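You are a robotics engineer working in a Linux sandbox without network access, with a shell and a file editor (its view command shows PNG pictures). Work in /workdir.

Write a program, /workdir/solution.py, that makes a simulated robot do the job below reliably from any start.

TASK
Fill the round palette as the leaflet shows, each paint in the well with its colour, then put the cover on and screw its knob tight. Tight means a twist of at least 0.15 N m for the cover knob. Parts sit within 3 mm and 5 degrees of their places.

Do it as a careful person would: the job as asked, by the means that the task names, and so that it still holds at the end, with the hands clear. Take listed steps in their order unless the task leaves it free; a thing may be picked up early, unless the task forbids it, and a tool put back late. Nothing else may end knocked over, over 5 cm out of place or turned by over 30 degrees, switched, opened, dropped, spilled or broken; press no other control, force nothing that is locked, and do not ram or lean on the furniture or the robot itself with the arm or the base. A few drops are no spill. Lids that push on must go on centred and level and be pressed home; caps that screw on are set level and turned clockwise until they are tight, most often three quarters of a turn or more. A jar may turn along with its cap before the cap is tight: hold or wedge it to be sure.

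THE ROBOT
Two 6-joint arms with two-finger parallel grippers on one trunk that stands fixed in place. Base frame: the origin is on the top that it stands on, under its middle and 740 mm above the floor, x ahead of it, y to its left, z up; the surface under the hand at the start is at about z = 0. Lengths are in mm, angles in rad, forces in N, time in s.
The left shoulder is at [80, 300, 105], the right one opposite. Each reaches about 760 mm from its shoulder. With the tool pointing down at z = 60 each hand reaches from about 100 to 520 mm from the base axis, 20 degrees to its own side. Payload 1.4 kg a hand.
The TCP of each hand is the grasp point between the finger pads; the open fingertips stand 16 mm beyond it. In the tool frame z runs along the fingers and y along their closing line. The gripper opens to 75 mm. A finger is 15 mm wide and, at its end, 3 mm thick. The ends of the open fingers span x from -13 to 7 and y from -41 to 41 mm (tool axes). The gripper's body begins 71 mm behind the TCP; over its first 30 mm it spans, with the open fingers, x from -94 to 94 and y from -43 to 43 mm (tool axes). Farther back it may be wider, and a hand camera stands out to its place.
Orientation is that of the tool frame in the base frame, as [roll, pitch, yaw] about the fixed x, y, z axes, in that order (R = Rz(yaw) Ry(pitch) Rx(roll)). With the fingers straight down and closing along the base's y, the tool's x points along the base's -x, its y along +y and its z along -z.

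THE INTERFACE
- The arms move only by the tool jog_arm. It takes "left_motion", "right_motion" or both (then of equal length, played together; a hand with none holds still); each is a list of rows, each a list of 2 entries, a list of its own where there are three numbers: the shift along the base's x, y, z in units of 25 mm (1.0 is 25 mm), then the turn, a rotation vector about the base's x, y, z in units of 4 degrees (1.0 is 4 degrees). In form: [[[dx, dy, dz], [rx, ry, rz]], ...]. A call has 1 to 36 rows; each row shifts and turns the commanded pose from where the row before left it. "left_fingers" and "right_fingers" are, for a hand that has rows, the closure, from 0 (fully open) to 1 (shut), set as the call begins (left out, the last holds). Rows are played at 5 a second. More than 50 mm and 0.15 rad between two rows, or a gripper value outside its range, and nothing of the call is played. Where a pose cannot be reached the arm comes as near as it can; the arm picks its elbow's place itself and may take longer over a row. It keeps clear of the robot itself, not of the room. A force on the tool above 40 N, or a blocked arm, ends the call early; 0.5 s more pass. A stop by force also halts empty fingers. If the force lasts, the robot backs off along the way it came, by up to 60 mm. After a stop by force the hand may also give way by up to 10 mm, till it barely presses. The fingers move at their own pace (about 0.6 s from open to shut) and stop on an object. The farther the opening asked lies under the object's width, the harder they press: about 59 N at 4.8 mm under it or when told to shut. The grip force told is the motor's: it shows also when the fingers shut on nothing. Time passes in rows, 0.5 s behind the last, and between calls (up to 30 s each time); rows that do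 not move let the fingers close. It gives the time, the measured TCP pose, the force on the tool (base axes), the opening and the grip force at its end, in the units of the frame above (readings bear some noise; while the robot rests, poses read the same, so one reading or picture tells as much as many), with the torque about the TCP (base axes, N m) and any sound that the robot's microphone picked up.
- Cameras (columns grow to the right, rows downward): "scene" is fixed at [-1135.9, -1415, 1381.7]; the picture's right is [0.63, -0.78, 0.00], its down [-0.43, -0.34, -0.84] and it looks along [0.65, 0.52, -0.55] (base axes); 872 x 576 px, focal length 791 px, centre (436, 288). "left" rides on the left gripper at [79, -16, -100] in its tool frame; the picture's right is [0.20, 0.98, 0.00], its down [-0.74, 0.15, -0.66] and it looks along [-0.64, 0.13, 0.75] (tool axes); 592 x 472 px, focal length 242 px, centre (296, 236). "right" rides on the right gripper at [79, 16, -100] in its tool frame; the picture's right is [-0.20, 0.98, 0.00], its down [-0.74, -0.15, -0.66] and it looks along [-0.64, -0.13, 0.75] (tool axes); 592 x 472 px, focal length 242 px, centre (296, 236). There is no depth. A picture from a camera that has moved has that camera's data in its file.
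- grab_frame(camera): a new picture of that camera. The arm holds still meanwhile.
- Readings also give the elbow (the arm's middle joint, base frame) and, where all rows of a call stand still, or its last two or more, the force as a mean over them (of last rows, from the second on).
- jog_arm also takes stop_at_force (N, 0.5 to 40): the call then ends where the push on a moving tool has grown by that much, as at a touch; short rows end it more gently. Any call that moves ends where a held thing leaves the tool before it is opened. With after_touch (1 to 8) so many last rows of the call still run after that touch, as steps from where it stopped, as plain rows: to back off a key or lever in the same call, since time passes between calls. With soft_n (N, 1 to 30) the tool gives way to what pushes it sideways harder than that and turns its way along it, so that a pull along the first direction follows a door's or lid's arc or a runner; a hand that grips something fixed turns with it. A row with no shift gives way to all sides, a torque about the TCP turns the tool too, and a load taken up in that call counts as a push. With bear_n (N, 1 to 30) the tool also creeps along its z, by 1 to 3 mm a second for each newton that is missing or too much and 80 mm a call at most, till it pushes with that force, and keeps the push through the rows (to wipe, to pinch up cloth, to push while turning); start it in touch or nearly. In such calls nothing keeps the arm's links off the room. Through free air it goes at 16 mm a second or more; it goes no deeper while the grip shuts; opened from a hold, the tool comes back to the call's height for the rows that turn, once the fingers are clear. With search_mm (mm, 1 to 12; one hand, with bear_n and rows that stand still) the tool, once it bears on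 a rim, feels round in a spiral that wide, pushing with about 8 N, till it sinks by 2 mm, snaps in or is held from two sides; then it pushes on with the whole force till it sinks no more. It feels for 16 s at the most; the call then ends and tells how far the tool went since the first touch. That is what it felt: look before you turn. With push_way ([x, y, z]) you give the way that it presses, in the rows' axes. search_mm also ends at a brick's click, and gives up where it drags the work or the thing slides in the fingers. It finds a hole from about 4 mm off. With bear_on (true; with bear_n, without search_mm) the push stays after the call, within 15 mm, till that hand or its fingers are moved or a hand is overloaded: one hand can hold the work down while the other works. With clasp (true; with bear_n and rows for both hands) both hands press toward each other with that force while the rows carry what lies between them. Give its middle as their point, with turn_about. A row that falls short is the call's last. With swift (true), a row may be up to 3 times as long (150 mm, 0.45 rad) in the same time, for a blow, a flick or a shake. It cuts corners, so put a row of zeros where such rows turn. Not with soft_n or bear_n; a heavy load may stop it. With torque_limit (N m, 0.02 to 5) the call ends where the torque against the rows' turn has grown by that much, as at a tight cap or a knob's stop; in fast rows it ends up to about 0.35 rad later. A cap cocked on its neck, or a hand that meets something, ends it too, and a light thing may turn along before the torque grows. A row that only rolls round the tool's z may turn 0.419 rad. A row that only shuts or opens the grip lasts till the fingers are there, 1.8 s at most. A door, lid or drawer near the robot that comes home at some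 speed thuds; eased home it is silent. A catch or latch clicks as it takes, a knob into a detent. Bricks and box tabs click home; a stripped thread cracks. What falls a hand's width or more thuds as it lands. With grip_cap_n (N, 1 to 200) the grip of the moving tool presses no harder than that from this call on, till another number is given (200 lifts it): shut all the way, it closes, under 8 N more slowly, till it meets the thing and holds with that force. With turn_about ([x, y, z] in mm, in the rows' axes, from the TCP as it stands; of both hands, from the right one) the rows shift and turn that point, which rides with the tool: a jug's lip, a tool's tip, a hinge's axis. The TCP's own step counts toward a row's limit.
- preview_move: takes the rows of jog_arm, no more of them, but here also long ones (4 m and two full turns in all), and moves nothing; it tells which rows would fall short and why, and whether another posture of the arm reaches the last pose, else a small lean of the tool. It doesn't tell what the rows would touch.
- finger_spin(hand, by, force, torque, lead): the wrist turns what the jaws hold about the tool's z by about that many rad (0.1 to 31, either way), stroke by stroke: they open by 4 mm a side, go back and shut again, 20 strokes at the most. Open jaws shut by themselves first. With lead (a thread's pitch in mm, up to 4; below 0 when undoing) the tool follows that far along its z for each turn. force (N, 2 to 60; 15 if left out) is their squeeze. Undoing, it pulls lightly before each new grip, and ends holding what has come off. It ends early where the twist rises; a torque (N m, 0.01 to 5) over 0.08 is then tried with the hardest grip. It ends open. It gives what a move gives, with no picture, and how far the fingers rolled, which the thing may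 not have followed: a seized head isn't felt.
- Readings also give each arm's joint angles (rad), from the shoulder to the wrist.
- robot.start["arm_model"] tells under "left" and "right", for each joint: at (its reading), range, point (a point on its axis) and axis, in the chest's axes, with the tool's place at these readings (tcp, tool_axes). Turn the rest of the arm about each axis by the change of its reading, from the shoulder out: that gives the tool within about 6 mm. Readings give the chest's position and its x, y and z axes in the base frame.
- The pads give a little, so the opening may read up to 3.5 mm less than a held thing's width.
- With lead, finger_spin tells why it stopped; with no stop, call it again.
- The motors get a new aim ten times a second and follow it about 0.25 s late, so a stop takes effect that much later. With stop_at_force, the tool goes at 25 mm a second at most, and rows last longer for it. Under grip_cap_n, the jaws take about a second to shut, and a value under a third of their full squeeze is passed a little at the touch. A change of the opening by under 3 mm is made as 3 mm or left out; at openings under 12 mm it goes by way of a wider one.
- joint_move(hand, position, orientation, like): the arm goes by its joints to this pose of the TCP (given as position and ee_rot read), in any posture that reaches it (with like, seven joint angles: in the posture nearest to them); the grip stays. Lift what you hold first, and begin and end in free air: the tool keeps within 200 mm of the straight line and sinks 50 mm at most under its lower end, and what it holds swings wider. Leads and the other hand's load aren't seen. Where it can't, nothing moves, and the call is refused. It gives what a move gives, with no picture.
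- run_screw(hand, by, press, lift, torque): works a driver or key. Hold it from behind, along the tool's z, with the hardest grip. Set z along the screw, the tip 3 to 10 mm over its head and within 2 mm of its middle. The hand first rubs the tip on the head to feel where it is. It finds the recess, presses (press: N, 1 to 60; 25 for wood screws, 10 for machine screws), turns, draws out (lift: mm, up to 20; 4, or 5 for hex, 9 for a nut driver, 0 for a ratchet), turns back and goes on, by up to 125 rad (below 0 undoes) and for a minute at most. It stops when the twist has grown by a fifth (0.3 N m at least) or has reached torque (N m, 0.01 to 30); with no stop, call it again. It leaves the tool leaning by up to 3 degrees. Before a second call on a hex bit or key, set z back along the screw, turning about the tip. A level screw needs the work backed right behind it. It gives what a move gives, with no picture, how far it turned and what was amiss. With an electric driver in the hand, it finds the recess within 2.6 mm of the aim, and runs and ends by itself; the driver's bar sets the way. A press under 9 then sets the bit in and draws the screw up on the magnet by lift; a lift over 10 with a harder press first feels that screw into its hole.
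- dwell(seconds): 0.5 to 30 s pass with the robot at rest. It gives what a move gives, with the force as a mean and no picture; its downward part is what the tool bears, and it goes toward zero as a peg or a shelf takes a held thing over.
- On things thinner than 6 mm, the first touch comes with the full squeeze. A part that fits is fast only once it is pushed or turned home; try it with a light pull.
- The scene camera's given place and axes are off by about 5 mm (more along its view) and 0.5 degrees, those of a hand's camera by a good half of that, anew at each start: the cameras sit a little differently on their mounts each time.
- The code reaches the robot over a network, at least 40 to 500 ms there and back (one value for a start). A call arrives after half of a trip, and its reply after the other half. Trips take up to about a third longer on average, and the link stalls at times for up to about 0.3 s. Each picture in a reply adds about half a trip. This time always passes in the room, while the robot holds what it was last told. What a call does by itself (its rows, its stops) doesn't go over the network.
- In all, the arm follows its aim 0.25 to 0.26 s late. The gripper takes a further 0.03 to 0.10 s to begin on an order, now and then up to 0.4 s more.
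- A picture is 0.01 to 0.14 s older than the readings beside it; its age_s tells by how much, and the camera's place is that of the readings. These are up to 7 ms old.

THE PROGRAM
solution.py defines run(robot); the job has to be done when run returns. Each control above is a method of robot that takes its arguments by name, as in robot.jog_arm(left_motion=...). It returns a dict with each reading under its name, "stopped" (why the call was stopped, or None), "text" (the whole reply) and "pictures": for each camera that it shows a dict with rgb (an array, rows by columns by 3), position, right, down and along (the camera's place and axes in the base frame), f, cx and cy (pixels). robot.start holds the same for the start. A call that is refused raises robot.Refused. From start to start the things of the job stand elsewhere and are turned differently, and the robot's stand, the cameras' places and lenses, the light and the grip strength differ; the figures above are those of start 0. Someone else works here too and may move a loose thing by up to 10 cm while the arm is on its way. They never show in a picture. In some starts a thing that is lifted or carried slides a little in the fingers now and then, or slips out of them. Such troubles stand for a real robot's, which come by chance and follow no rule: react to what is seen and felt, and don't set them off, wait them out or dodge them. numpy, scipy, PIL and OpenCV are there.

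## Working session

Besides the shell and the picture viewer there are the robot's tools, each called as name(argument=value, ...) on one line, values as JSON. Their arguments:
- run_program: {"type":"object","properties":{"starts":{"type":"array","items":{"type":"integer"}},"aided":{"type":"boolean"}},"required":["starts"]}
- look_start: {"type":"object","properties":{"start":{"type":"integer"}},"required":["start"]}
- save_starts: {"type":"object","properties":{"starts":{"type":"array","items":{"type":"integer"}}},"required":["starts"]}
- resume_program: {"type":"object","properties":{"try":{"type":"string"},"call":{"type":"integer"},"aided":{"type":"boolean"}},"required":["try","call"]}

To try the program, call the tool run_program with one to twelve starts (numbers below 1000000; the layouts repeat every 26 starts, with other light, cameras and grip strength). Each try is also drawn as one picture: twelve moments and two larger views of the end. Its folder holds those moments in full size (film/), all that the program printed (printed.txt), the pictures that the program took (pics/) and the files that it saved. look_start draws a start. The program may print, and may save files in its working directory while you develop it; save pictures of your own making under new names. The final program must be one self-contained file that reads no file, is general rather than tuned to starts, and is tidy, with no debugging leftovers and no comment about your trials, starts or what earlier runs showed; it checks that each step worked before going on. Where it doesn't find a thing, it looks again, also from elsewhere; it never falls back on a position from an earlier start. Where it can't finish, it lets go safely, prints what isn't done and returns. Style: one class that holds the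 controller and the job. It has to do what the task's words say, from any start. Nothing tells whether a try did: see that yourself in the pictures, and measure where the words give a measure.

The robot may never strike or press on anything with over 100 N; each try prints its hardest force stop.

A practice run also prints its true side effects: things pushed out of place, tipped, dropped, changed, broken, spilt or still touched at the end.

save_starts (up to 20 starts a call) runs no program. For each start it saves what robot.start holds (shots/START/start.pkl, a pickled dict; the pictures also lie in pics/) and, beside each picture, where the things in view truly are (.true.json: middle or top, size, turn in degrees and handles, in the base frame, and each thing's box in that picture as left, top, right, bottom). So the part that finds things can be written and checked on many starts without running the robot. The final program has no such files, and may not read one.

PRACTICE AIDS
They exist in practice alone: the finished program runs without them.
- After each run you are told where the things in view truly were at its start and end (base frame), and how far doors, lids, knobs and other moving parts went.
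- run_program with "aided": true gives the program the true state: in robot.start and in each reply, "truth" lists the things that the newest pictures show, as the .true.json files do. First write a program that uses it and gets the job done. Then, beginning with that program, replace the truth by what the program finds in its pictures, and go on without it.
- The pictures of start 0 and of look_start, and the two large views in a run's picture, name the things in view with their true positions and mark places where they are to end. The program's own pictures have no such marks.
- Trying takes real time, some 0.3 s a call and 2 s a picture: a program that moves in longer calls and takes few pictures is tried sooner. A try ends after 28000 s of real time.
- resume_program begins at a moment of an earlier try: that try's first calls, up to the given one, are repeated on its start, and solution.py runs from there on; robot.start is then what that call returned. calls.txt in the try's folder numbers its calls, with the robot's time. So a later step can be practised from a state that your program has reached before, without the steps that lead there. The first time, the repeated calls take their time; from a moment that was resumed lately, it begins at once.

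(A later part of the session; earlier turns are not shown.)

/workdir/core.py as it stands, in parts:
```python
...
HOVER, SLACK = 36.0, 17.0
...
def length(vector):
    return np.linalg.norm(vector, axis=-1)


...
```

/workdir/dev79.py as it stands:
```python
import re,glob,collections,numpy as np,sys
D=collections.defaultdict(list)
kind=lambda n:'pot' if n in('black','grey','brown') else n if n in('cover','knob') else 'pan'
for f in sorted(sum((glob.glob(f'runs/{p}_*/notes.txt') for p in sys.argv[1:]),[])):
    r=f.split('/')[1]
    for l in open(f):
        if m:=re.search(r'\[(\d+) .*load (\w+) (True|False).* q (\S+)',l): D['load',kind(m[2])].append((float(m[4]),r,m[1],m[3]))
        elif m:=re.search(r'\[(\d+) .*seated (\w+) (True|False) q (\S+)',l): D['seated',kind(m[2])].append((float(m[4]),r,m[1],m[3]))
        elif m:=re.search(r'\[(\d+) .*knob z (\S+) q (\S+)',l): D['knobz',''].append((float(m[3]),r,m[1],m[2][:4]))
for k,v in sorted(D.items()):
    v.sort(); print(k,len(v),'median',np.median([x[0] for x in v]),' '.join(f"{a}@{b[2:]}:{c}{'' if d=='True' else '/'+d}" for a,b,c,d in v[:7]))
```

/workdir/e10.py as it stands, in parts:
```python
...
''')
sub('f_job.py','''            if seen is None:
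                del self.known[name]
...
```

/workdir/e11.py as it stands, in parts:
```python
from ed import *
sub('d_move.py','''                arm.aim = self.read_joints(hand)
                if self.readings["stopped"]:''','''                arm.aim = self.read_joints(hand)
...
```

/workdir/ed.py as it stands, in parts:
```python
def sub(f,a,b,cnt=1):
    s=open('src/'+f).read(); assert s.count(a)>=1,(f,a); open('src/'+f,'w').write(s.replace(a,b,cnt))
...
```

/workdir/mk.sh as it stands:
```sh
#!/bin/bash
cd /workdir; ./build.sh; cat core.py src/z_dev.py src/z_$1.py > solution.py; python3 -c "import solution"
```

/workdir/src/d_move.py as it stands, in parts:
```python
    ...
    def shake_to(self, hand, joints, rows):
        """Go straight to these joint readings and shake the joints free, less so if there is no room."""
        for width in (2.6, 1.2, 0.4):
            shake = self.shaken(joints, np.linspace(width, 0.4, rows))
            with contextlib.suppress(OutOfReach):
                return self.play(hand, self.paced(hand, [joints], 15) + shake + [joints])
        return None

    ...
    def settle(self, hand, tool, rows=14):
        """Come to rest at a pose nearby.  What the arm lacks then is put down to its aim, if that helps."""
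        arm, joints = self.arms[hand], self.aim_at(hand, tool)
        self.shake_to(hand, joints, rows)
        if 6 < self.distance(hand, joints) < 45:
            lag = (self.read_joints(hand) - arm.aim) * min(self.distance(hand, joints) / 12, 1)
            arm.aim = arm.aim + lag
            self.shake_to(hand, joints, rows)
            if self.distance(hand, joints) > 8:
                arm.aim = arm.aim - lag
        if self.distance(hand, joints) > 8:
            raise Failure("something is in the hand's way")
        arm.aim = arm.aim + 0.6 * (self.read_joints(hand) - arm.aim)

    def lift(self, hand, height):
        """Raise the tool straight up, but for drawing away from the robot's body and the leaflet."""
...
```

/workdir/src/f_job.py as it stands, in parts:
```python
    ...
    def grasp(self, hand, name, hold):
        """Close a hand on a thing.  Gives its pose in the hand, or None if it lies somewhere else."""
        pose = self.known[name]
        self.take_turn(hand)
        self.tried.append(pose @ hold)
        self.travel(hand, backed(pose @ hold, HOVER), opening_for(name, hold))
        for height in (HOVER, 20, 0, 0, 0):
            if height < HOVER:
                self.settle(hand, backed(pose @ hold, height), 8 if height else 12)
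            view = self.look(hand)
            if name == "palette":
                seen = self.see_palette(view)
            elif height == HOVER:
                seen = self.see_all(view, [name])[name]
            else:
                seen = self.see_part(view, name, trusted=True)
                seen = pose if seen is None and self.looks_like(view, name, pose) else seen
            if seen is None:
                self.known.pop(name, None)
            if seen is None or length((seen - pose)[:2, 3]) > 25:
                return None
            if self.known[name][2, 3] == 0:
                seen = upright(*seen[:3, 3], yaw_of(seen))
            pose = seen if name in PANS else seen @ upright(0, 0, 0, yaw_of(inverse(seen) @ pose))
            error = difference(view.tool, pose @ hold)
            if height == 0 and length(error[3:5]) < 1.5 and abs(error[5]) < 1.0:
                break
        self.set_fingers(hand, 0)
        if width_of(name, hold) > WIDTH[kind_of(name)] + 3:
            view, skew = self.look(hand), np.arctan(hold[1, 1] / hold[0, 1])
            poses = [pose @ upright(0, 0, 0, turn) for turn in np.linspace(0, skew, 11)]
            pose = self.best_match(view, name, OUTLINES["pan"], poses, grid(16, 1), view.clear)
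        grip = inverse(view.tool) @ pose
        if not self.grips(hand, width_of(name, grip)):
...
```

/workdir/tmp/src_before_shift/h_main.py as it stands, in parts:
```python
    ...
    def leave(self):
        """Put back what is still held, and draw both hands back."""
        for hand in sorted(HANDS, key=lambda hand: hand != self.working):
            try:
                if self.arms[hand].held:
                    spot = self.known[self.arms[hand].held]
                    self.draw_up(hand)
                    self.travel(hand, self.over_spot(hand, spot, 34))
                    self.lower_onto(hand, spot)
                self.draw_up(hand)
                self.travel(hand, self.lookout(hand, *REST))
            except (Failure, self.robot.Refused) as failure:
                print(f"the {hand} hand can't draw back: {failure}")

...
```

View /workdir/tmp/a.png

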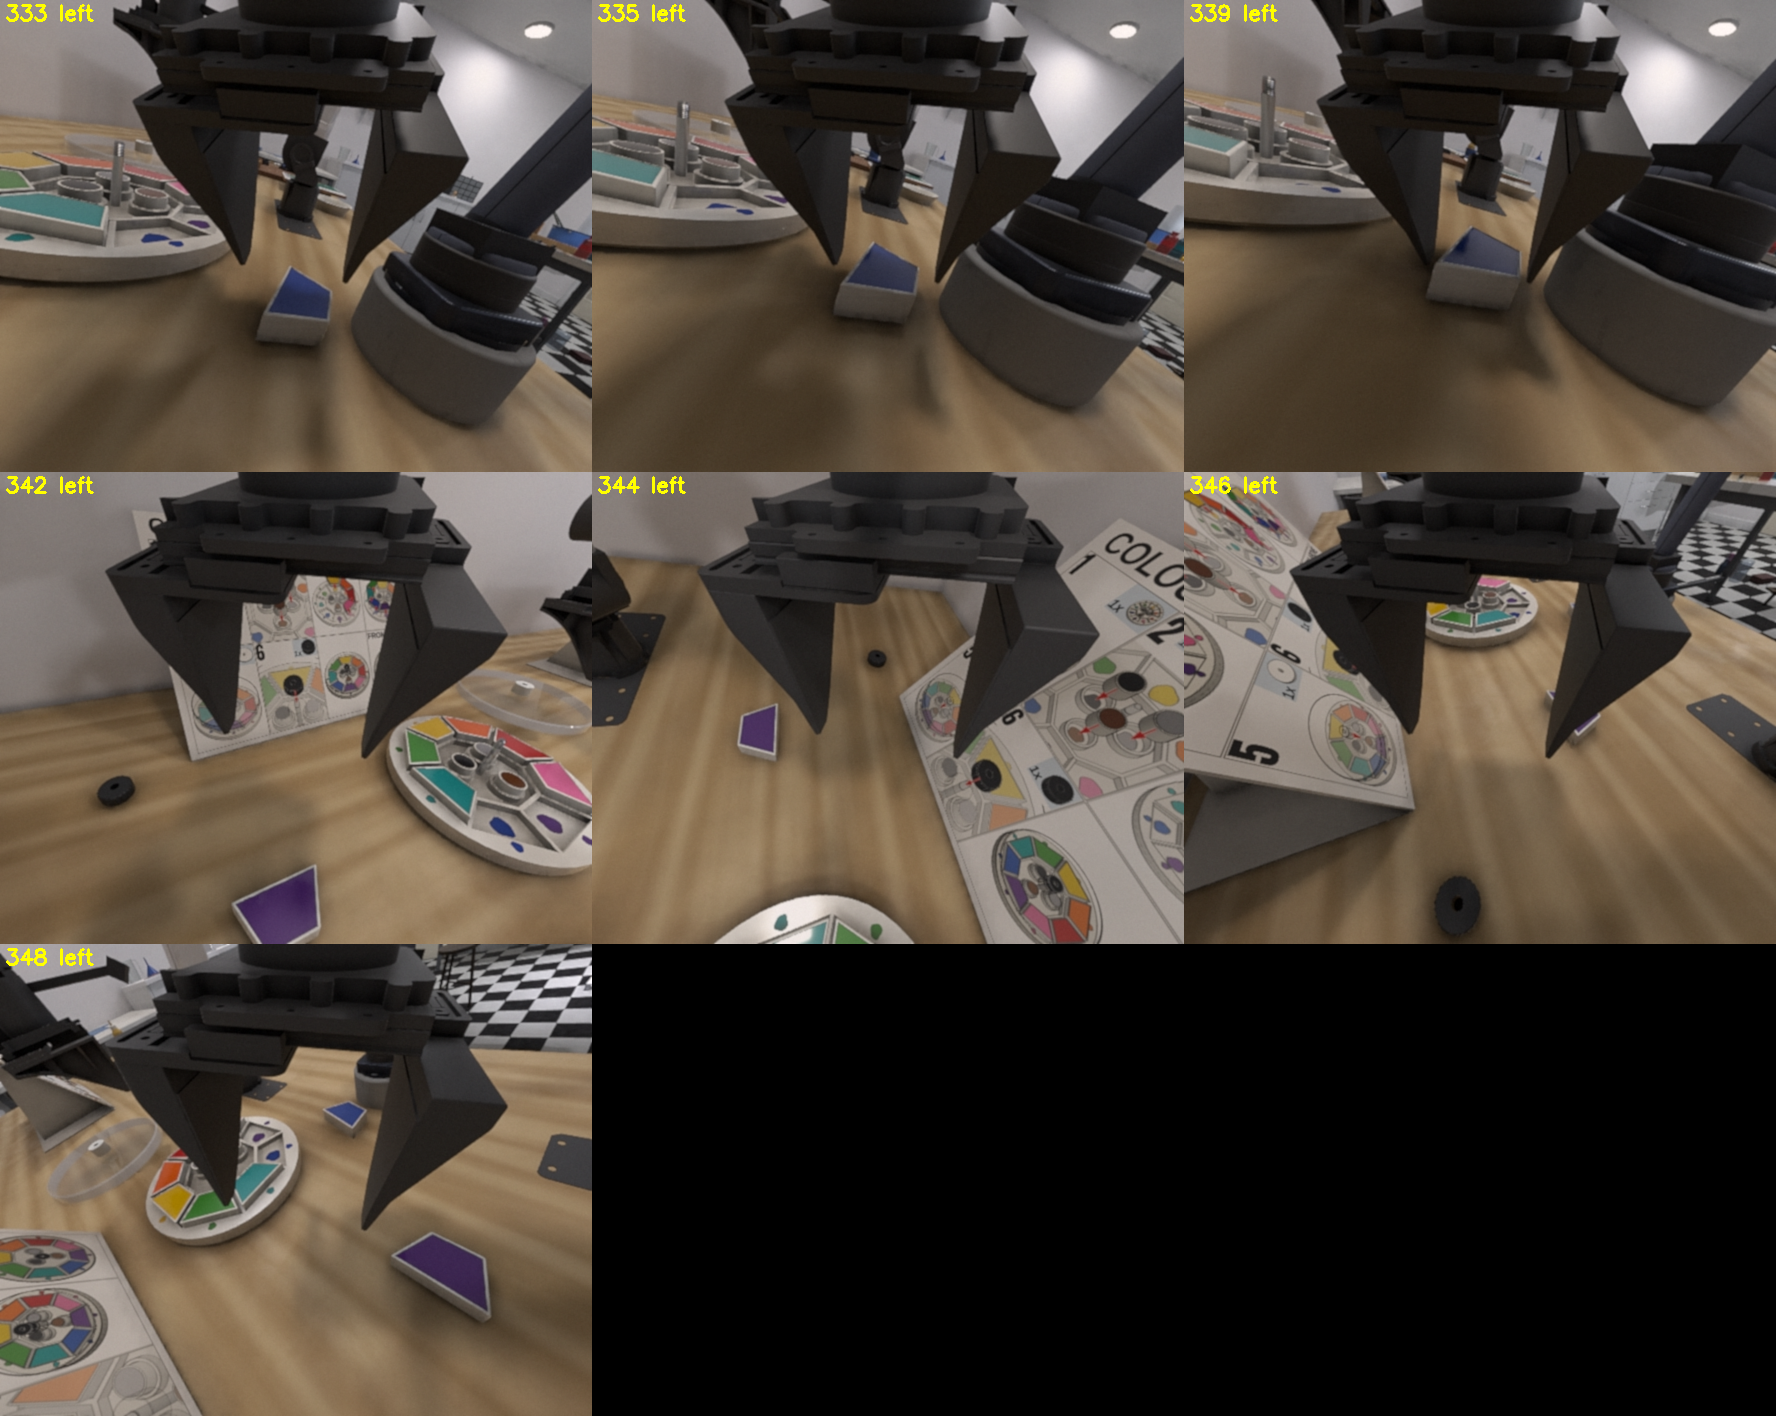

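```bash
cd /workdir && cat > e12.py <<'E'
from ed import *
sub('d_move.py','''                arm.aim = arm.aim - lag
''','''                arm.aim = arm.aim - lag
                self.shake_to(hand, joints, rows)
''')
sub('f_job.py','''        for height in (HOVER, 20, 0, 0, 0):
''','''        for step, height in enumerate([HOVER, 20] + [0] * 6):
''')
sub('f_job.py','''            if seen is None or length((seen - pose)[:2, 3]) > 25:
                return None
''','''            if seen is None or length((seen - pose)[:2, 3]) > 25:
                self.lift(hand, HOVER + 10 - height)
                return None
''')
sub('f_job.py','''length(error[3:5]) < 1.5 and abs(error[5]) < 1.0:''','''length(error[3:5]) < max(1.5, step / 2) and abs(error[5]) < step / 2:''')
E
python3 e12.py && ./mk.sh full && sed -n '/def run(self)/,$p' src/h_main.py && cat ed.py
```

```text
    def run(self):
        undone = list(PARTS)
        try:
            self.begin()
            while undone:
                self.do(undone[0])
                undone.pop(0)
        except (Failure, self.robot.Refused) as failure:
            print(f"Not done: {', '.join(map(title_of, undone))} ({failure}).")
        else:
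            print("The palette is filled, its cover is on and the knob is tight.")
        self.leave()
def sub(f,a,b,cnt=1):
    s=open('src/'+f).read(); assert s.count(a)>=1,(f,a); open('src/'+f,'w').write(s.replace(a,b,cnt))
def cut(f,start,end,new):
    s=open('src/'+f).read(); i=s.index(start); j=s.index(end,i) if end else len(s); open('src/'+f,'w').write(s[:i]+new+s[j:])
```

```bash
cd /workdir && cat > e12.py <<'E'
from ed import *
sub('h_main.py','''        except (Failure, self.robot.Refused) as failure:
            print(f"Not done''','''        except Exception as failure:    # whatever went wrong, the hands still have to let go
            print(f"Not done''')
sub('h_main.py','''f"the {hand} hand can't draw back: {failure}"''','''f"The {hand} hand can't draw back: {failure}."''')
E
python3 e12.py && ./mk.sh full
```

```text
(no output)
```

run_program(starts=[95,96,97,98,99,100,101,102,103,104,105,106], aided=true)

```text
start 95: the program ran to its end; ended at 1102 s after 549 calls; force stops 0; side effects: none; picture: runs/046_start95/film.png
truly, at the start (base frame, mm): round palette middle [296.0, -154.0, 35.0], turned -100.0 degrees; blue paint pan middle [181.0, 41.0, 10.0], turned 10.0 degrees; red paint pan middle [307.0, 35.0, 10.0], turned 4.0 degrees; green paint pan middle [401.0, 34.0, 10.0], turned 14.0 degrees; yellow paint pan middle [247.0, 127.0, 10.0], turned 11.0 degrees; purple paint pan middle [335.0, 127.0, 10.0], turned 6.0 degrees; orange paint pan middle [398.0, 148.0, 10.0], turned -5.0 degrees; teal paint pan middle [171.0, 242.0, 10.0], turned 15.0 degrees; pink paint pan middle [296.0, 246.0, 10.0], turned -31.0 degrees; grey paint pot middle [135.0, -243.0, 10.0], turned -94.0 degrees; black paint pot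 middle [162.0, -322.0, 10.0], turned -116.0 degrees; palette cover middle [368.0, -456.0, 18.0], turned -83.0 degrees; cover knob middle [459.0, 206.0, 9.0], turned -89.0 degrees; palette leaflet middle [572.0, -54.0, 133.0], turned -89.0 degrees
truly, at the end (base frame, mm): round palette middle [296.0, -154.0, 35.0], turned -100.0 degrees; blue paint pan middle [253.0, -94.0, 22.0], turned 125.0 degrees; red paint pan middle [283.0, -227.0, 22.0], turned -100.0 degrees; green paint pan middle [357.0, -112.0, 22.0], turned 35.0 degrees; yellow paint pan middle [369.0, -168.0, 22.0], turned -10.0 degrees; purple paint pan middle [223.0, -142.0, 22.0], turned 170.0 degrees; orange paint pan middle [338.0, -214.0, 22.0], turned -55.0 degrees; teal paint pan middle [308.0, -82.0, 22.0], turned 80.0 degrees; pink paint pan middle [236.0, -197.0, 22.0], turned -145.0 degrees; grey paint pot middle [306.0, -181.0, 22.0], turned -178.0 degrees; black paint pot middle [314.0, -132.0, 22.0], turned -80.0 degrees; brown paint pot middle [268.0, -149.0, 22.0], turned -55.0 degrees; palette cover middle [295.0, -155.0, 39.0], turned -37.0 degrees; cover knob middle [296.0, -154.0, 66.0], turned 65.0 degrees; saucer middle [7.0, -485.0, 14.0], turned -90.0 degrees; unfinished study middle [32.0, -630.0, 33.0], turned -90.0 degrees
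The palette is filled, its cover is on and the knob is tight.

start 96: the program ran to its end; ended at 1127 s after 496 calls; force stops 0; side effects: none; picture: runs/046_start96/film.png
truly, at the start (base frame, mm): round palette middle [333.0, -149.0, 35.0], turned -89.0 degrees; blue paint pan middle [258.0, 23.0, 10.0], turned -3.0 degrees; red paint pan middle [343.0, 33.0, 10.0], turned -19.0 degrees; green paint pan middle [476.0, 32.0, 10.0], turned 28.0 degrees; yellow paint pan middle [183.0, 103.0, 10.0], turned 10.0 degrees; purple paint pan middle [264.0, 125.0, 10.0], turned -1.0 degrees; orange paint pan middle [442.0, 148.0, 10.0], turned -5.0 degrees; teal paint pan middle [253.0, 263.0, 10.0], turned -22.0 degrees; pink paint pan middle [332.0, 237.0, 10.0], turned 10.0 degrees; grey paint pot middle [150.0, -214.0, 10.0], turned -107.0 degrees; brown paint pot middle [138.0, -310.0, 10.0], turned -79.0 degrees; palette cover middle [348.0, -405.0, 18.0], turned -88.0 degrees; cover knob middle [519.0, 137.0, 9.0], turned -92.0 degrees; palette leaflet middle [593.0, -242.0, 133.0], turned -91.0 degrees
truly, at the end (base frame, mm): round palette middle [332.0, -149.0, 35.0], turned -89.0 degrees; blue paint pan middle [279.0, -98.0, 22.0], turned 135.0 degrees; red paint pan middle [334.0, -223.0, 22.0], turned -90.0 degrees; green paint pan middle [384.0, -97.0, 22.0], turned 46.0 degrees; yellow paint pan middle [407.0, -149.0, 22.0], turned 1.0 degrees; purple paint pan middle [259.0, -150.0, 22.0], turned -179.0 degrees; orange paint pan middle [385.0, -201.0, 22.0], turned -44.0 degrees; teal paint pan middle [331.0, -76.0, 22.0], turned 91.0 degrees; pink paint pan middle [281.0, -202.0, 22.0], turned -134.0 degrees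; grey paint pot middle [347.0, -173.0, 22.0], turned -152.0 degrees; black paint pot middle [346.0, -125.0, 22.0], turned -21.0 degrees; brown paint pot middle [304.0, -150.0, 22.0], turned -106.0 degrees; palette cover middle [332.0, -150.0, 39.0], turned -43.0 degrees; cover knob middle [332.0, -149.0, 66.0], turned 53.0 degrees; saucer middle [7.0, -485.0, 14.0], turned -90.0 degrees; palette leaflet middle [593.0, -242.0, 133.0], turned -91.0 degrees
The palette is filled, its cover is on and the knob is tight.

start 97: the program ran to its end; ended at 1015 s after 500 calls; force stops 0; side effects: none; picture: runs/046_start97/film.png
truly, at the start (base frame, mm): round palette middle [361.0, -212.0, 35.0], turned -92.0 degrees; blue paint pan middle [279.0, -28.0, 10.0], turned -16.0 degrees; red paint pan middle [382.0, -20.0, 10.0], turned 13.0 degrees; green paint pan middle [500.0, -42.0, 10.0], turned 9.0 degrees; yellow paint pan middle [178.0, 26.0, 10.0], turned 16.0 degrees; purple paint pan middle [383.0, 75.0, 10.0], turned 8.0 degrees; orange paint pan middle [450.0, 94.0, 10.0], turned 1.0 degrees; teal paint pan middle [189.0, 156.0, 10.0], turned 9.0 degrees; pink paint pan middle [264.0, 139.0, 10.0], turned 4.0 degrees; grey paint pot middle [222.0, -381.0, 10.0], turned -88.0 degrees; brown paint pot middle [156.0, -478.0, 10.0], turned -89.0 degrees; palette cover middle [410.0, -462.0, 18.0], turned -90.0 degrees; cover knob middle [563.0, 107.0, 9.0], turned -98.0 degrees; palette leaflet middle [639.0, -200.0, 133.0], turned -91.0 degrees; saucer middle [57.0, -535.0, 14.0], turned -90.0 degrees
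truly, at the end (base frame, mm): round palette middle [361.0, -212.0, 35.0], turned -92.0 degrees; blue paint pan middle [310.0, -158.0, 22.0], turned 133.0 degrees; red paint pan middle [360.0, -286.0, 22.0], turned -92.0 degrees; green paint pan middle [415.0, -161.0, 22.0], turned 43.0 degrees; yellow paint pan middle [436.0, -215.0, 22.0], turned -2.0 degrees; purple paint pan middle [288.0, -209.0, 22.0], turned 178.0 degrees; orange paint pan middle [412.0, -266.0, 22.0], turned -47.0 degrees; teal paint pan middle [363.0, -138.0, 22.0], turned 88.0 degrees; pink paint pan middle [308.0, -262.0, 22.0], turned -137.0 degrees; grey paint pot middle [375.0, -237.0, 22.0], turned -119.0 degrees; black paint pot middle [377.0, -188.0, 22.0], turned 28.0 degrees; brown paint pot middle [333.0, -211.0, 22.0], turned -25.0 degrees; palette cover middle [362.0, -213.0, 39.0], turned -77.0 degrees; cover knob middle [361.0, -212.0, 66.0], turned 169.0 degrees; saucer middle [57.0, -535.0, 14.0], turned -90.0 degrees; palette leaflet middle [639.0, -200.0, 133.0], turned -91.0 degrees
Trouble with the blue pan: stopped in row 6 (right hand): the held thing left the tool; the commanded pose is now the measured one.
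Trouble with the cover: stopped in row 3 (right hand): the held thing left the tool; the commanded pose is now the measured one.
The palette is filled, its cover is on and the knob is tight.

start 98: the program ran to its end; ended at 959 s after 449 calls; force stops 0; side effects: none; picture: runs/046_start98/film.png
truly, at the start (base frame, mm): round palette middle [324.0, -202.0, 35.0], turned -83.0 degrees; blue paint pan middle [278.0, -18.0, 10.0], turned -13.0 degrees; red paint pan middle [370.0, -16.0, 10.0], turned 2.0 degrees; green paint pan middle [480.0, -18.0, 10.0], turned -4.0 degrees; yellow paint pan middle [214.0, 81.0, 10.0], turned 33.0 degrees; purple paint pan middle [390.0, 75.0, 10.0], turned -1.0 degrees; orange paint pan middle [491.0, 87.0, 10.0], turned 14.0 degrees; teal paint pan middle [277.0, 177.0, 10.0], turned 9.0 degrees; pink paint pan middle [375.0, 214.0, 10.0], turned -30.0 degrees; grey paint pot middle [218.0, -373.0, 10.0], turned -76.0 degrees; black paint pot middle [210.0, -421.0, 10.0], turned -99.0 degrees; palette cover middle [404.0, -482.0, 18.0], turned -96.0 degrees; cover knob middle [558.0, 168.0, 9.0], turned -101.0 degrees; palette leaflet middle [644.0, -168.0, 133.0], turned -88.0 degrees; saucer middle [57.0, -535.0, 14.0], turned -90.0 degrees
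truly, at the end (base frame, mm): round palette middle [324.0, -202.0, 35.0], turned -83.0 degrees; blue paint pan middle [266.0, -157.0, 22.0], turned 142.0 degrees; red paint pan middle [333.0, -275.0, 22.0], turned -83.0 degrees; green paint pan middle [370.0, -143.0, 22.0], turned 52.0 degrees; yellow paint pan middle [398.0, -193.0, 22.0], turned 7.0 degrees; purple paint pan middle [251.0, -210.0, 22.0], turned -173.0 degrees; orange paint pan middle [383.0, -248.0, 22.0], turned -38.0 degrees; teal paint pan middle [315.0, -128.0, 22.0], turned 97.0 degrees; pink paint pan middle [279.0, -259.0, 22.0], turned -128.0 degrees; grey paint pot middle [342.0, -224.0, 22.0], turned -99.0 degrees; black paint pot middle [336.0, -175.0, 22.0], turned 41.0 degrees; brown paint pot middle [296.0, -205.0, 22.0], turned -54.0 degrees; palette cover middle [325.0, -202.0, 39.0], turned -50.0 degrees; cover knob middle [324.0, -202.0, 66.0], turned 158.0 degrees; saucer middle [57.0, -535.0, 14.0], turned -90.0 degrees; unfinished study middle [82.0, -680.0, 33.0], turned -90.0 degrees
The palette is filled, its cover is on and the knob is tight.

start 99: the program ran to its end; ended at 862 s after 441 calls; force stops 0; side effects: none; picture: runs/046_start99/film.png
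truly, at the start (base frame, mm): round palette middle [364.0, -207.0, 35.0], turned -97.0 degrees; blue paint pan middle [291.0, -17.0, 10.0], turned 13.0 degrees; red paint pan middle [400.0, -18.0, 10.0], turned -9.0 degrees; green paint pan middle [481.0, -30.0, 10.0], turned -3.0 degrees; yellow paint pan middle [207.0, 46.0, 10.0], turned 42.0 degrees; purple paint pan middle [401.0, 73.0, 10.0], turned 2.0 degrees; orange paint pan middle [467.0, 82.0, 10.0], turned -13.0 degrees; teal paint pan middle [307.0, 214.0, 10.0], turned -35.0 degrees; pink paint pan middle [314.0, 96.0, 10.0], turned 1.0 degrees; grey paint pot middle [234.0, -377.0, 10.0], turned -78.0 degrees; brown paint pot middle [218.0, -440.0, 10.0], turned -103.0 degrees; palette cover middle [412.0, -515.0, 18.0], turned -79.0 degrees; cover knob middle [470.0, 193.0, 9.0], turned -99.0 degrees; palette leaflet middle [633.0, -116.0, 133.0], turned -93.0 degrees; saucer middle [57.0, -535.0, 14.0], turned -90.0 degrees
truly, at the end (base frame, mm): round palette middle [291.0, -204.0, 35.0], turned -95.0 degrees; blue paint pan middle [243.0, -147.0, 22.0], turned 129.0 degrees; red paint pan middle [284.0, -278.0, 22.0], turned -95.0 degrees; green paint pan middle [348.0, -157.0, 22.0], turned 40.0 degrees; yellow paint pan middle [365.0, -211.0, 22.0], turned -5.0 degrees; purple paint pan middle [218.0, -198.0, 22.0], turned 174.0 degrees; orange paint pan middle [338.0, -261.0, 22.0], turned -50.0 degrees; teal paint pan middle [297.0, -130.0, 22.0], turned 85.0 degrees; pink paint pan middle [235.0, -251.0, 22.0], turned -140.0 degrees; grey paint pot middle [303.0, -229.0, 22.0], turned -113.0 degrees; black paint pot middle [308.0, -181.0, 22.0], turned -86.0 degrees; brown paint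 pot middle [263.0, -202.0, 22.0], turned -63.0 degrees; palette cover middle [291.0, -205.0, 39.0], turned -28.0 degrees; cover knob middle [291.0, -204.0, 66.0], turned 158.0 degrees; saucer middle [57.0, -535.0, 14.0], turned -90.0 degrees; unfinished study middle [82.0, -680.0, 33.0], turned -90.0 degrees
The palette is filled, its cover is on and the knob is tight.

start 100: the program ran to its end; ended at 881 s after 457 calls; force stops 0; side effects: none; picture: runs/046_start100/film.png
truly, at the start (base frame, mm): round palette middle [329.0, -189.0, 35.0], turned -90.0 degrees; blue paint pan middle [243.0, -20.0, 10.0], turned -13.0 degrees; red paint pan middle [402.0, -25.0, 10.0], turned -1.0 degrees; green paint pan middle [486.0, -47.0, 10.0], turned -8.0 degrees; yellow paint pan middle [312.0, 40.0, 10.0], turned 2.0 degrees; purple paint pan middle [385.0, 77.0, 10.0], turned 6.0 degrees; orange paint pan middle [508.0, 95.0, 10.0], turned -20.0 degrees; teal paint pan middle [177.0, 139.0, 10.0], turned 4.0 degrees; pink paint pan middle [367.0, 174.0, 10.0], turned 11.0 degrees; grey paint pot middle [257.0, -374.0, 10.0], turned -102.0 degrees; black paint pot middle [194.0, -411.0, 10.0], turned -117.0 degrees; brown paint pot middle [258.0, -507.0, 10.0], turned -82.0 degrees; palette cover middle [402.0, -466.0, 18.0], turned -89.0 degrees; cover knob middle [587.0, 101.0, 9.0], turned -110.0 degrees; palette leaflet middle [638.0, -200.0, 133.0], turned -90.0 degrees; saucer middle [57.0, -535.0, 14.0], turned -90.0 degrees
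truly, at the end (base frame, mm): round palette middle [329.0, -189.0, 35.0], turned -90.0 degrees; blue paint pan middle [277.0, -137.0, 22.0], turned 134.0 degrees; red paint pan middle [329.0, -263.0, 22.0], turned -90.0 degrees; green paint pan middle [382.0, -138.0, 22.0], turned 45.0 degrees; yellow paint pan middle [404.0, -190.0, 22.0], turned 0.0 degrees; purple paint pan middle [256.0, -189.0, 22.0], turned 180.0 degrees; orange paint pan middle [381.0, -242.0, 22.0], turned -45.0 degrees; teal paint pan middle [329.0, -116.0, 22.0], turned 89.0 degrees; pink paint pan middle [277.0, -242.0, 22.0], turned -135.0 degrees; grey paint pot middle [343.0, -213.0, 22.0], turned -147.0 degrees; black paint pot middle [343.0, -164.0, 22.0], turned -14.0 degrees; brown paint pot middle [300.0, -189.0, 22.0], turned -96.0 degrees; palette cover middle [329.0, -190.0, 39.0], turned -39.0 degrees; cover knob middle [329.0, -189.0, 66.0], turned 141.0 degrees; saucer middle [57.0, -535.0, 14.0], turned -90.0 degrees; palette leaflet middle [638.0, -200.0, 133.0], turned -90.0 degrees
Trouble with the red pan: there is no way to take it and bring it to its seat.
The palette is filled, its cover is on and the knob is tight.

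start 101: the program ran to its end; ended at 1030 s after 498 calls; force stops 0; side effects: none; picture: runs/046_start101/film.png
truly, at the start (base frame, mm): round palette middle [385.0, -196.0, 35.0], turned -87.0 degrees; red paint pan middle [363.0, -21.0, 10.0], turned 14.0 degrees; green paint pan middle [426.0, -14.0, 10.0], turned -3.0 degrees; purple paint pan middle [385.0, 77.0, 10.0], turned 6.0 degrees; orange paint pan middle [490.0, -24.0, 10.0], turned 0.0 degrees; teal paint pan middle [216.0, 180.0, 10.0], turned -45.0 degrees; pink paint pan middle [348.0, 184.0, 10.0], turned -20.0 degrees; grey paint pot middle [223.0, -319.0, 10.0], turned -74.0 degrees; black paint pot middle [151.0, -331.0, 10.0], turned -75.0 degrees; brown paint pot middle [190.0, -470.0, 10.0], turned -122.0 degrees; palette cover middle [405.0, -460.0, 18.0], turned -89.0 degrees; cover knob middle [589.0, 54.0, 9.0], turned -69.0 degrees; palette leaflet middle [638.0, -204.0, 133.0], turned -90.0 degrees; saucer middle [57.0, -535.0, 14.0], turned -90.0 degrees
truly, at the end (base frame, mm): round palette middle [385.0, -196.0, 35.0], turned -87.0 degrees; blue paint pan middle [329.0, -147.0, 22.0], turned 138.0 degrees; red paint pan middle [388.0, -270.0, 22.0], turned -87.0 degrees; green paint pan middle [434.0, -140.0, 22.0], turned 48.0 degrees; yellow paint pan middle [459.0, -192.0, 22.0], turned 3.0 degrees; purple paint pan middle [311.0, -199.0, 22.0], turned -177.0 degrees; orange paint pan middle [440.0, -246.0, 22.0], turned -42.0 degrees; teal paint pan middle [380.0, -122.0, 22.0], turned 93.0 degrees; pink paint pan middle [336.0, -250.0, 22.0], turned -132.0 degrees; grey paint pot middle [400.0, -220.0, 22.0], turned -98.0 degrees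; black paint pot middle [398.0, -171.0, 22.0], turned 22.0 degrees; brown paint pot middle [357.0, -198.0, 22.0], turned -70.0 degrees; palette cover middle [385.0, -195.0, 39.0], turned -44.0 degrees; cover knob middle [385.0, -196.0, 66.0], turned -143.0 degrees; saucer middle [57.0, -535.0, 14.0], turned -90.0 degrees; palette leaflet middle [638.0, -204.0, 133.0], turned -90.0 degrees
The palette is filled, its cover is on and the knob is tight.

start 102: the program ran to its end; ended at 895 s after 459 calls; force stops 0; side effects: none; picture: runs/046_start102/film.png
truly, at the start (base frame, mm): round palette middle [388.0, -202.0, 35.0], turned -97.0 degrees; blue paint pan middle [227.0, 2.0, 10.0], turned -13.0 degrees; red paint pan middle [307.0, -23.0, 10.0], turned 11.0 degrees; green paint pan middle [504.0, -20.0, 10.0], turned 1.0 degrees; yellow paint pan middle [298.0, 70.0, 10.0], turned 2.0 degrees; purple paint pan middle [383.0, 24.0, 10.0], turned 25.0 degrees; orange paint pan middle [477.0, 82.0, 10.0], turned -29.0 degrees; teal paint pan middle [223.0, 190.0, 10.0], turned 19.0 degrees; pink paint pan middle [396.0, 213.0, 10.0], turned 2.0 degrees; grey paint pot middle [224.0, -338.0, 10.0], turned -60.0 degrees; black paint pot middle [255.0, -411.0, 10.0], turned -73.0 degrees; brown paint pot middle [146.0, -416.0, 10.0], turned -86.0 degrees; palette cover middle [419.0, -462.0, 18.0], turned -89.0 degrees; cover knob middle [532.0, 172.0, 9.0], turned -74.0 degrees; palette leaflet middle [652.0, -233.0, 133.0], turned -90.0 degrees; saucer middle [57.0, -535.0, 14.0], turned -90.0 degrees
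truly, at the end (base frame, mm): round palette middle [388.0, -202.0, 35.0], turned -97.0 degrees; blue paint pan middle [342.0, -145.0, 22.0], turned 128.0 degrees; red paint pan middle [379.0, -276.0, 22.0], turned -96.0 degrees; green paint pan middle [446.0, -156.0, 22.0], turned 39.0 degrees; yellow paint pan middle [462.0, -212.0, 22.0], turned -7.0 degrees; purple paint pan middle [315.0, -194.0, 22.0], turned 173.0 degrees; orange paint pan middle [434.0, -261.0, 22.0], turned -52.0 degrees; teal paint pan middle [397.0, -129.0, 22.0], turned 84.0 degrees; pink paint pan middle [331.0, -248.0, 22.0], turned -142.0 degrees; grey paint pot middle [399.0, -228.0, 22.0], turned -114.0 degrees; black paint pot middle [405.0, -180.0, 22.0], turned 11.0 degrees; brown paint pot middle [360.0, -199.0, 22.0], turned -2.0 degrees; palette cover middle [388.0, -203.0, 39.0], turned -46.0 degrees; cover knob middle [388.0, -202.0, 66.0], turned -112.0 degrees; saucer middle [57.0, -535.0, 14.0], turned -90.0 degrees; palette leaflet middle [652.0, -233.0, 133.0], turned -90.0 degrees
The palette is filled, its cover is on and the knob is tight.

start 103: the program ran to its end; ended at 890 s after 458 calls; force stops 0; side effects: none; picture: runs/046_start103/film.png
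truly, at the start (base frame, mm): round palette middle [380.0, -191.0, 35.0], turned -92.0 degrees; blue paint pan middle [211.0, -33.0, 10.0], turned 17.0 degrees; red paint pan middle [385.0, -15.0, 10.0], turned 1.0 degrees; green paint pan middle [448.0, -20.0, 10.0], turned 7.0 degrees; yellow paint pan middle [299.0, 4.0, 10.0], turned 29.0 degrees; purple paint pan middle [385.0, 77.0, 10.0], turned 6.0 degrees; orange paint pan middle [516.0, 78.0, 10.0], turned -10.0 degrees; teal paint pan middle [163.0, 147.0, 10.0], turned 13.0 degrees; pink paint pan middle [342.0, 182.0, 10.0], turned -6.0 degrees; black paint pot middle [204.0, -338.0, 10.0], turned -73.0 degrees; brown paint pot middle [146.0, -406.0, 10.0], turned -94.0 degrees; palette cover middle [401.0, -444.0, 18.0], turned -87.0 degrees; cover knob middle [483.0, 207.0, 9.0], turned -114.0 degrees; palette leaflet middle [644.0, -194.0, 133.0], turned -92.0 degrees; saucer middle [57.0, -535.0, 14.0], turned -90.0 degrees
truly, at the end (base frame, mm): round palette middle [380.0, -191.0, 35.0], turned -92.0 degrees; blue paint pan middle [330.0, -137.0, 22.0], turned 133.0 degrees; red paint pan middle [377.0, -264.0, 22.0], turned -92.0 degrees; green paint pan middle [434.0, -141.0, 22.0], turned 43.0 degrees; yellow paint pan middle [454.0, -193.0, 22.0], turned -2.0 degrees; purple paint pan middle [307.0, -188.0, 22.0], turned 178.0 degrees; orange paint pan middle [430.0, -245.0, 22.0], turned -47.0 degrees; teal paint pan middle [383.0, -117.0, 22.0], turned 88.0 degrees; pink paint pan middle [326.0, -241.0, 22.0], turned -137.0 degrees; grey paint pot middle [394.0, -216.0, 22.0], turned -170.0 degrees; black paint pot middle [395.0, -167.0, 22.0], turned 31.0 degrees; brown paint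 pot middle [352.0, -189.0, 22.0], turned -21.0 degrees; palette cover middle [380.0, -191.0, 39.0], turned -53.0 degrees; cover knob middle [380.0, -191.0, 66.0], turned 134.0 degrees; saucer middle [57.0, -535.0, 14.0], turned -90.0 degrees; palette leaflet middle [644.0, -194.0, 133.0], turned -92.0 degrees
The palette is filled, its cover is on and the knob is tight.

start 104: the program ran to its end; ended at 890 s after 449 calls; force stops 0; side effects: none; picture: runs/046_start104/film.png
truly, at the start (base frame, mm): round palette middle [337.0, -202.0, 35.0], turned -99.0 degrees; blue paint pan middle [170.0, -81.0, 10.0], turned -1.0 degrees; red paint pan middle [376.0, -13.0, 10.0], turned -1.0 degrees; green paint pan middle [473.0, -15.0, 10.0], turned 12.0 degrees; yellow paint pan middle [216.0, 21.0, 10.0], turned 1.0 degrees; purple paint pan middle [289.0, -14.0, 10.0], turned -13.0 degrees; orange paint pan middle [470.0, 85.0, 10.0], turned -5.0 degrees; teal paint pan middle [245.0, 189.0, 10.0], turned -12.0 degrees; pink paint pan middle [353.0, 81.0, 10.0], turned -27.0 degrees; grey paint pot middle [210.0, -369.0, 10.0], turned -91.0 degrees; black paint pot middle [210.0, -429.0, 10.0], turned -61.0 degrees; brown paint pot middle [223.0, -505.0, 10.0], turned -103.0 degrees; palette cover middle [408.0, -466.0, 18.0], turned -92.0 degrees; cover knob middle [462.0, 195.0, 9.0], turned -96.0 degrees; palette leaflet middle [644.0, -154.0, 133.0], turned -92.0 degrees; saucer middle [57.0, -535.0, 14.0], turned -90.0 degrees
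truly, at the end (base frame, mm): round palette middle [337.0, -202.0, 35.0], turned -99.0 degrees; blue paint pan middle [294.0, -143.0, 22.0], turned 126.0 degrees; red paint pan middle [325.0, -274.0, 22.0], turned -99.0 degrees; green paint pan middle [397.0, -159.0, 22.0], turned 36.0 degrees; yellow paint pan middle [411.0, -214.0, 22.0], turned -9.0 degrees; purple paint pan middle [264.0, -191.0, 22.0], turned 171.0 degrees; orange paint pan middle [381.0, -261.0, 22.0], turned -54.0 degrees; teal paint pan middle [348.0, -129.0, 22.0], turned 81.0 degrees; pink paint pan middle [277.0, -245.0, 22.0], turned -144.0 degrees; grey paint pot middle [348.0, -228.0, 22.0], turned -114.0 degrees; black paint pot middle [355.0, -180.0, 22.0], turned 35.0 degrees; brown paint pot middle [308.0, -198.0, 22.0], turned -67.0 degrees; palette cover middle [337.0, -202.0, 39.0], turned -46.0 degrees; cover knob middle [337.0, -202.0, 66.0], turned 157.0 degrees; saucer middle [57.0, -535.0, 14.0], turned -90.0 degrees; unfinished study middle [82.0, -680.0, 33.0], turned -90.0 degrees
The palette is filled, its cover is on and the knob is tight.

start 105: the program ran to its end; ended at 1022 s after 467 calls; force stops 0; side effects: none; picture: runs/046_start105/film.png
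truly, at the start (base frame, mm): round palette middle [316.0, -147.0, 35.0], turned -95.0 degrees; blue paint pan middle [129.0, -43.0, 10.0], turned -32.0 degrees; red paint pan middle [313.0, 29.0, 10.0], turned 7.0 degrees; green paint pan middle [435.0, 30.0, 10.0], turned 4.0 degrees; yellow paint pan middle [127.0, 96.0, 10.0], turned 44.0 degrees; purple paint pan middle [209.0, 126.0, 10.0], turned 6.0 degrees; orange paint pan middle [412.0, 131.0, 10.0], turned -3.0 degrees; teal paint pan middle [228.0, 239.0, 10.0], turned -9.0 degrees; pink paint pan middle [328.0, 157.0, 10.0], turned 3.0 degrees; grey paint pot middle [141.0, -210.0, 10.0], turned -103.0 degrees; black paint pot middle [200.0, -339.0, 10.0], turned -98.0 degrees; palette cover middle [352.0, -462.0, 18.0], turned -91.0 degrees; cover knob middle [396.0, 213.0, 9.0], turned -99.0 degrees; palette leaflet middle [594.0, -156.0, 133.0], turned -91.0 degrees; saucer middle [7.0, -485.0, 14.0], turned -90.0 degrees
truly, at the end (base frame, mm): round palette middle [316.0, -146.0, 35.0], turned -95.0 degrees; blue paint pan middle [269.0, -89.0, 22.0], turned 130.0 degrees; red paint pan middle [310.0, -220.0, 22.0], turned -95.0 degrees; green paint pan middle [374.0, -100.0, 22.0], turned 40.0 degrees; yellow paint pan middle [390.0, -154.0, 22.0], turned -5.0 degrees; purple paint pan middle [243.0, -140.0, 22.0], turned 175.0 degrees; orange paint pan middle [364.0, -203.0, 22.0], turned -51.0 degrees; teal paint pan middle [323.0, -73.0, 22.0], turned 84.0 degrees; pink paint pan middle [260.0, -193.0, 22.0], turned -140.0 degrees; grey paint pot middle [329.0, -172.0, 22.0], turned -153.0 degrees; black paint pot middle [333.0, -124.0, 22.0], turned 3.0 degrees; brown paint pot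 middle [288.0, -143.0, 22.0], turned -53.0 degrees; palette cover middle [316.0, -146.0, 39.0], turned -30.0 degrees; cover knob middle [316.0, -146.0, 66.0], turned 149.0 degrees; saucer middle [7.0, -485.0, 14.0], turned -90.0 degrees; palette leaflet middle [594.0, -156.0, 133.0], turned -91.0 degrees
The palette is filled, its cover is on and the knob is tight.

start 106: the program ran to its end; ended at 934 s after 455 calls; force stops 0; side effects: none; picture: runs/046_start106/film.png
truly, at the start (base frame, mm): round palette middle [353.0, -192.0, 35.0], turned -92.0 degrees; blue paint pan middle [210.0, -14.0, 10.0], turned -18.0 degrees; red paint pan middle [376.0, -18.0, 10.0], turned -6.0 degrees; green paint pan middle [446.0, -22.0, 10.0], turned -4.0 degrees; yellow paint pan middle [221.0, 81.0, 10.0], turned -9.0 degrees; purple paint pan middle [293.0, 47.0, 10.0], turned -4.0 degrees; orange paint pan middle [475.0, 72.0, 10.0], turned -21.0 degrees; teal paint pan middle [317.0, 182.0, 10.0], turned 12.0 degrees; pink paint pan middle [404.0, 162.0, 10.0], turned -4.0 degrees; grey paint pot middle [239.0, -361.0, 10.0], turned -81.0 degrees; brown paint pot middle [131.0, -413.0, 10.0], turned -84.0 degrees; palette cover middle [400.0, -471.0, 18.0], turned -92.0 degrees; cover knob middle [539.0, 117.0, 9.0], turned -87.0 degrees; palette leaflet middle [644.0, -207.0, 133.0], turned -90.0 degrees; saucer middle [57.0, -535.0, 14.0], turned -90.0 degrees
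truly, at the end (base frame, mm): round palette middle [353.0, -192.0, 35.0], turned -92.0 degrees; blue paint pan middle [303.0, -138.0, 22.0], turned 133.0 degrees; red paint pan middle [351.0, -265.0, 22.0], turned -92.0 degrees; green paint pan middle [408.0, -142.0, 22.0], turned 43.0 degrees; yellow paint pan middle [428.0, -195.0, 22.0], turned -2.0 degrees; purple paint pan middle [279.0, -189.0, 22.0], turned 178.0 degrees; orange paint pan middle [404.0, -246.0, 22.0], turned -48.0 degrees; teal paint pan middle [357.0, -118.0, 22.0], turned 88.0 degrees; pink paint pan middle [299.0, -242.0, 22.0], turned -137.0 degrees; grey paint pot middle [367.0, -217.0, 22.0], turned -125.0 degrees; black paint pot middle [368.0, -168.0, 22.0], turned -25.0 degrees; brown paint pot middle [326.0, -191.0, 22.0], turned -6.0 degrees; palette cover middle [354.0, -192.0, 39.0], turned -49.0 degrees; cover knob middle [353.0, -192.0, 66.0], turned -71.0 degrees; saucer middle [57.0, -535.0, 14.0], turned -90.0 degrees; palette leaflet middle [644.0, -207.0, 133.0], turned -90.0 degrees
The palette is filled, its cover is on and the knob is tight.
```

```bash
cd /workdir; for r in runs/046_*; do echo == $r; grep -E '!!' $r/notes.txt | grep -v 'gauge\|takes twist True' | cut -c1-170; done; python3 dev79.py 046; for r in runs/046_*; do grep -c gauge $r/notes.txt; done | tr '\n' ' '; grep -B12 -A6 'recover red' runs/046_start100/notes.txt | cut -c1-170
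```

```text
== runs/046_start100
[103 t=176] !! recover red ([402.0, -25.0, 10.0], -1.0, 0)
[108 t=189] !! recovered [402.92 -24.72   0.  ] yaw -1.0 lean 0.0 ([402.0, -25.0, 10.0], -1.0, 0)
[437 t=848] !! takes twist False friction 0.07 read 0.37
== runs/046_start101
[155 t=283] !! load orange True rot [-0.3   0.12 -0.18] pos [ 0.49 -0.14  2.57] q 1.00 w 37.7 SLID ([491.0, -24.0, 45.0], 0.0, 1)
== runs/046_start102
== runs/046_start103
[265 t=463] !! load blue True rot [-0.53  0.71 -0.09] pos [0.98 0.18 3.59] q 1.00 w 37.6 SLID ([329.0, -136.0, 60.0], 133.0, 2)
[429 t=844] !! takes twist False friction 0.06 read 0.34
[438 t=861] !! takes twist False friction 0.06 read 0.35
== runs/046_start104
== runs/046_start105
== runs/046_start106
[106 t=190] !! load pink True rot [-1.07 -0.38  0.02] pos [0.56 0.38 3.81] q 0.98 w 37.7 SLID ([298.0, -239.0, 53.0], -136.0, 1)
== runs/046_start95
[383 t=696] !! load purple True rot [-0.03 -0.96  0.39] pos [-0.87 -0.67 -3.08] q 0.67 w 37.7 SLID ([334.0, 124.0, 43.0], 6.0, 0)
== runs/046_start96
[187 t=372] !! load orange True rot [-1.11 -0.26 -0.22] pos [0.45 0.41 3.76] q 1.00 w 37.6 SLID ([386.0, -197.0, 59.0], -43.0, 2)
== runs/046_start97
[266 t=494] !! play right stopped in row 6 (right hand): the held thing left the tool; the commanded pose is now the measured one [250.1, -22.2, 79.6] 0.0
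[266 t=494] !! recover blue ([252.0, -35.0, 10.0], -43.0, 0)
[271 t=500] !! seated blue False q 0.03 ([252.0, -35.0, 10.0], -43.0, 0)
[271 t=500] !! recovered [252.4  -34.59   0.  ] yaw -43.2 lean 0.0 ([252.0, -35.0, 10.0], -43.0, 0)
[273 t=503] !! seated blue False q 0.00 ([252.0, -35.0, 10.0], -43.0, 0)
[316 t=582] !! load purple True rot [ 0.14  0.24 -0.58] pos [0.83 0.25 5.42] q 0.88 w 37.7 SLID ([385.0, 74.0, 28.0], 8.0, 1)
[354 t=658] !! play right stopped in row 3 (right hand): the held thing left the tool; the commanded pose is now the measured one [410.2, -466.1, 61.1] 0.0
[354 t=658] !! recover cover ([411.0, -461.0, 18.0], -91.0, 0)
[359 t=664] !! recovered [ 408.42 -461.29    0.  ] yaw -0.0 lean 0.0 ([411.0, -461.0, 18.0], -91.0, 0)
== runs/046_start98
== runs/046_start99
[166 t=287] !! load yellow True rot [-1.9  -0.15 -0.43] pos [0.45 0.67 5.74] q 1.00 w 37.6 SLID ([206.0, 44.0, 23.0], 43.0, 3)
('knobz', '') 135 median 0.72 0.51@6_start96:454/60.9 0.57@6_start95:506/60.8 0.59@6_start100:418/59.4 0.6@6_start101:443/62.5 0.6@6_start97:458/61.0 0.62@6_start96:430/63.8 0.62@6_start96:460/60.5
('load', 'cover') 36 median 0.76 0.67@6_start95:416 0.68@6_start101:367 0.69@6_start100:326 0.71@6_start101:365 0.71@6_start97:372 0.71@6_start97:376 0.72@6_start97:374
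('load', 'knob') 84 median 0.92 0.67@6_start100:370 0.69@6_start100:347 0.69@6_start96:418 0.73@6_start101:390 0.74@6_start100:345 0.74@6_start97:397 0.75@6_start103:339
('load', 'pan') 463 median 0.95 0.42@6_start98:191 0.55@6_start98:193 0.58@6_start100:258 0.6@6_start96:355 0.61@6_start103:217 0.61@6_start105:247 0.62@6_start100:226
('load', 'pot') 124 median 0.85 0.59@6_start101:44 0.59@6_start98:28 0.63@6_start104:43 0.66@6_start101:26 0.66@6_start96:30 0.67@6_start95:44 0.69@6_start95:68
('seated', 'cover') 12 median 0.805 0.76@6_start100:335 0.79@6_start101:374 0.79@6_start98:334 0.8@6_start102:343 0.8@6_start105:350 0.8@6_start97:381 0.81@6_start103:327
('seated', 'pan') 98 median 1.0 0.0@6_start97:273/False 0.03@6_start97:271/False 0.89@6_start95:323 0.93@6_start95:363 0.94@6_start106:230 0.94@6_start97:221 0.96@6_start101:352
('seated', 'pot') 36 median 1.0 1.0@6_start100:30 1.0@6_start100:49 1.0@6_start100:66 1.0@6_start101:48 1.0@6_start101:67 1.0@6_start101:86 1.0@6_start102:30
1 3 2 1 5 5 3 5 3 4 1 1 [81 t=136] settle rot [0.23 0.46 0.08] pos [1.09 1.59 1.29]
[83 t=139] plan pink right [ 0.   0.  25.5] yaw -90.0 lean 0.0 at [180.  40.   0.] yaw -150.0 lean 0.0 0.0s lw 60 room 20
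[87 t=150] settle rot [-0.1   0.06 -0.06] pos [-0.08 -1.32  0.84]
[89 t=154] settle rot [-0.02  0.09 -0.07] pos [ 0.62 -0.02 -1.44]
[91 t=157] settle rot [-0.01  0.05 -0.09] pos [ 0.25 -0.8   0.8 ]
[95 t=160] load pink True rot [-0.04 -0.17  0.03] pos [ 0.07 -0.04 -0.03] q 0.95 w 37.6  ([181.0, 40.0, 31.0], -150.0, 1)
[97 t=164] load pink True rot [-0.04 -0.12  0.06] pos [-0.2  -0.12 -0.02] q 0.90 w 37.6  ([277.0, -240.0, 55.0], -135.0, 1)
[98 t=168] settle rot [ 0.12  0.27 -0.08] pos [0.09 0.49 0.36]
[99 t=168] load pink True rot [-0.01 -0.17  0.25] pos [-0.01 -0.08 -0.03] q 0.95 w 37.6  ([278.0, -242.0, 38.0], -135.0, 0)
[100 t=173] shaken to 8.8 z 10.8 [-0.2, 1.5, 0.4]
[103 t=176] seated pink True q 1.00 ([277.0, -242.0, 22.0], -135.0, 0)
[103 t=176] checkpoint red
[103 t=176] !! recover red ([402.0, -25.0, 10.0], -1.0, 0)
[108 t=189] !! recovered [402.92 -24.72   0.  ] yaw -1.0 lean 0.0 ([402.0, -25.0, 10.0], -1.0, 0)
[108 t=189] plan red right [ 0.   0.  25.5] yaw 90.0 lean 0.0 at [402.92 -24.72   0.  ] yaw -1.0 lean 0.0 0.0s lw 60 room 20
[111 t=195] settle rot [-0.18 -0.17  0.09] pos [-0.43  0.82  0.78]
[113 t=198] settle rot [-0.12  0.07 -0.22] pos [ 0.06 -1.37  1.58]
[115 t=202] settle rot [0.09 0.28 0.19] pos [-0.88 -0.19 -0.88]
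[119 t=205] load red True rot [ 0.   -0.17 -0.34] pos [-0.23 -0.42 -0.04] q 1.00 w 37.6  ([403.0, -24.0, 39.0], -1.0, 0)
```

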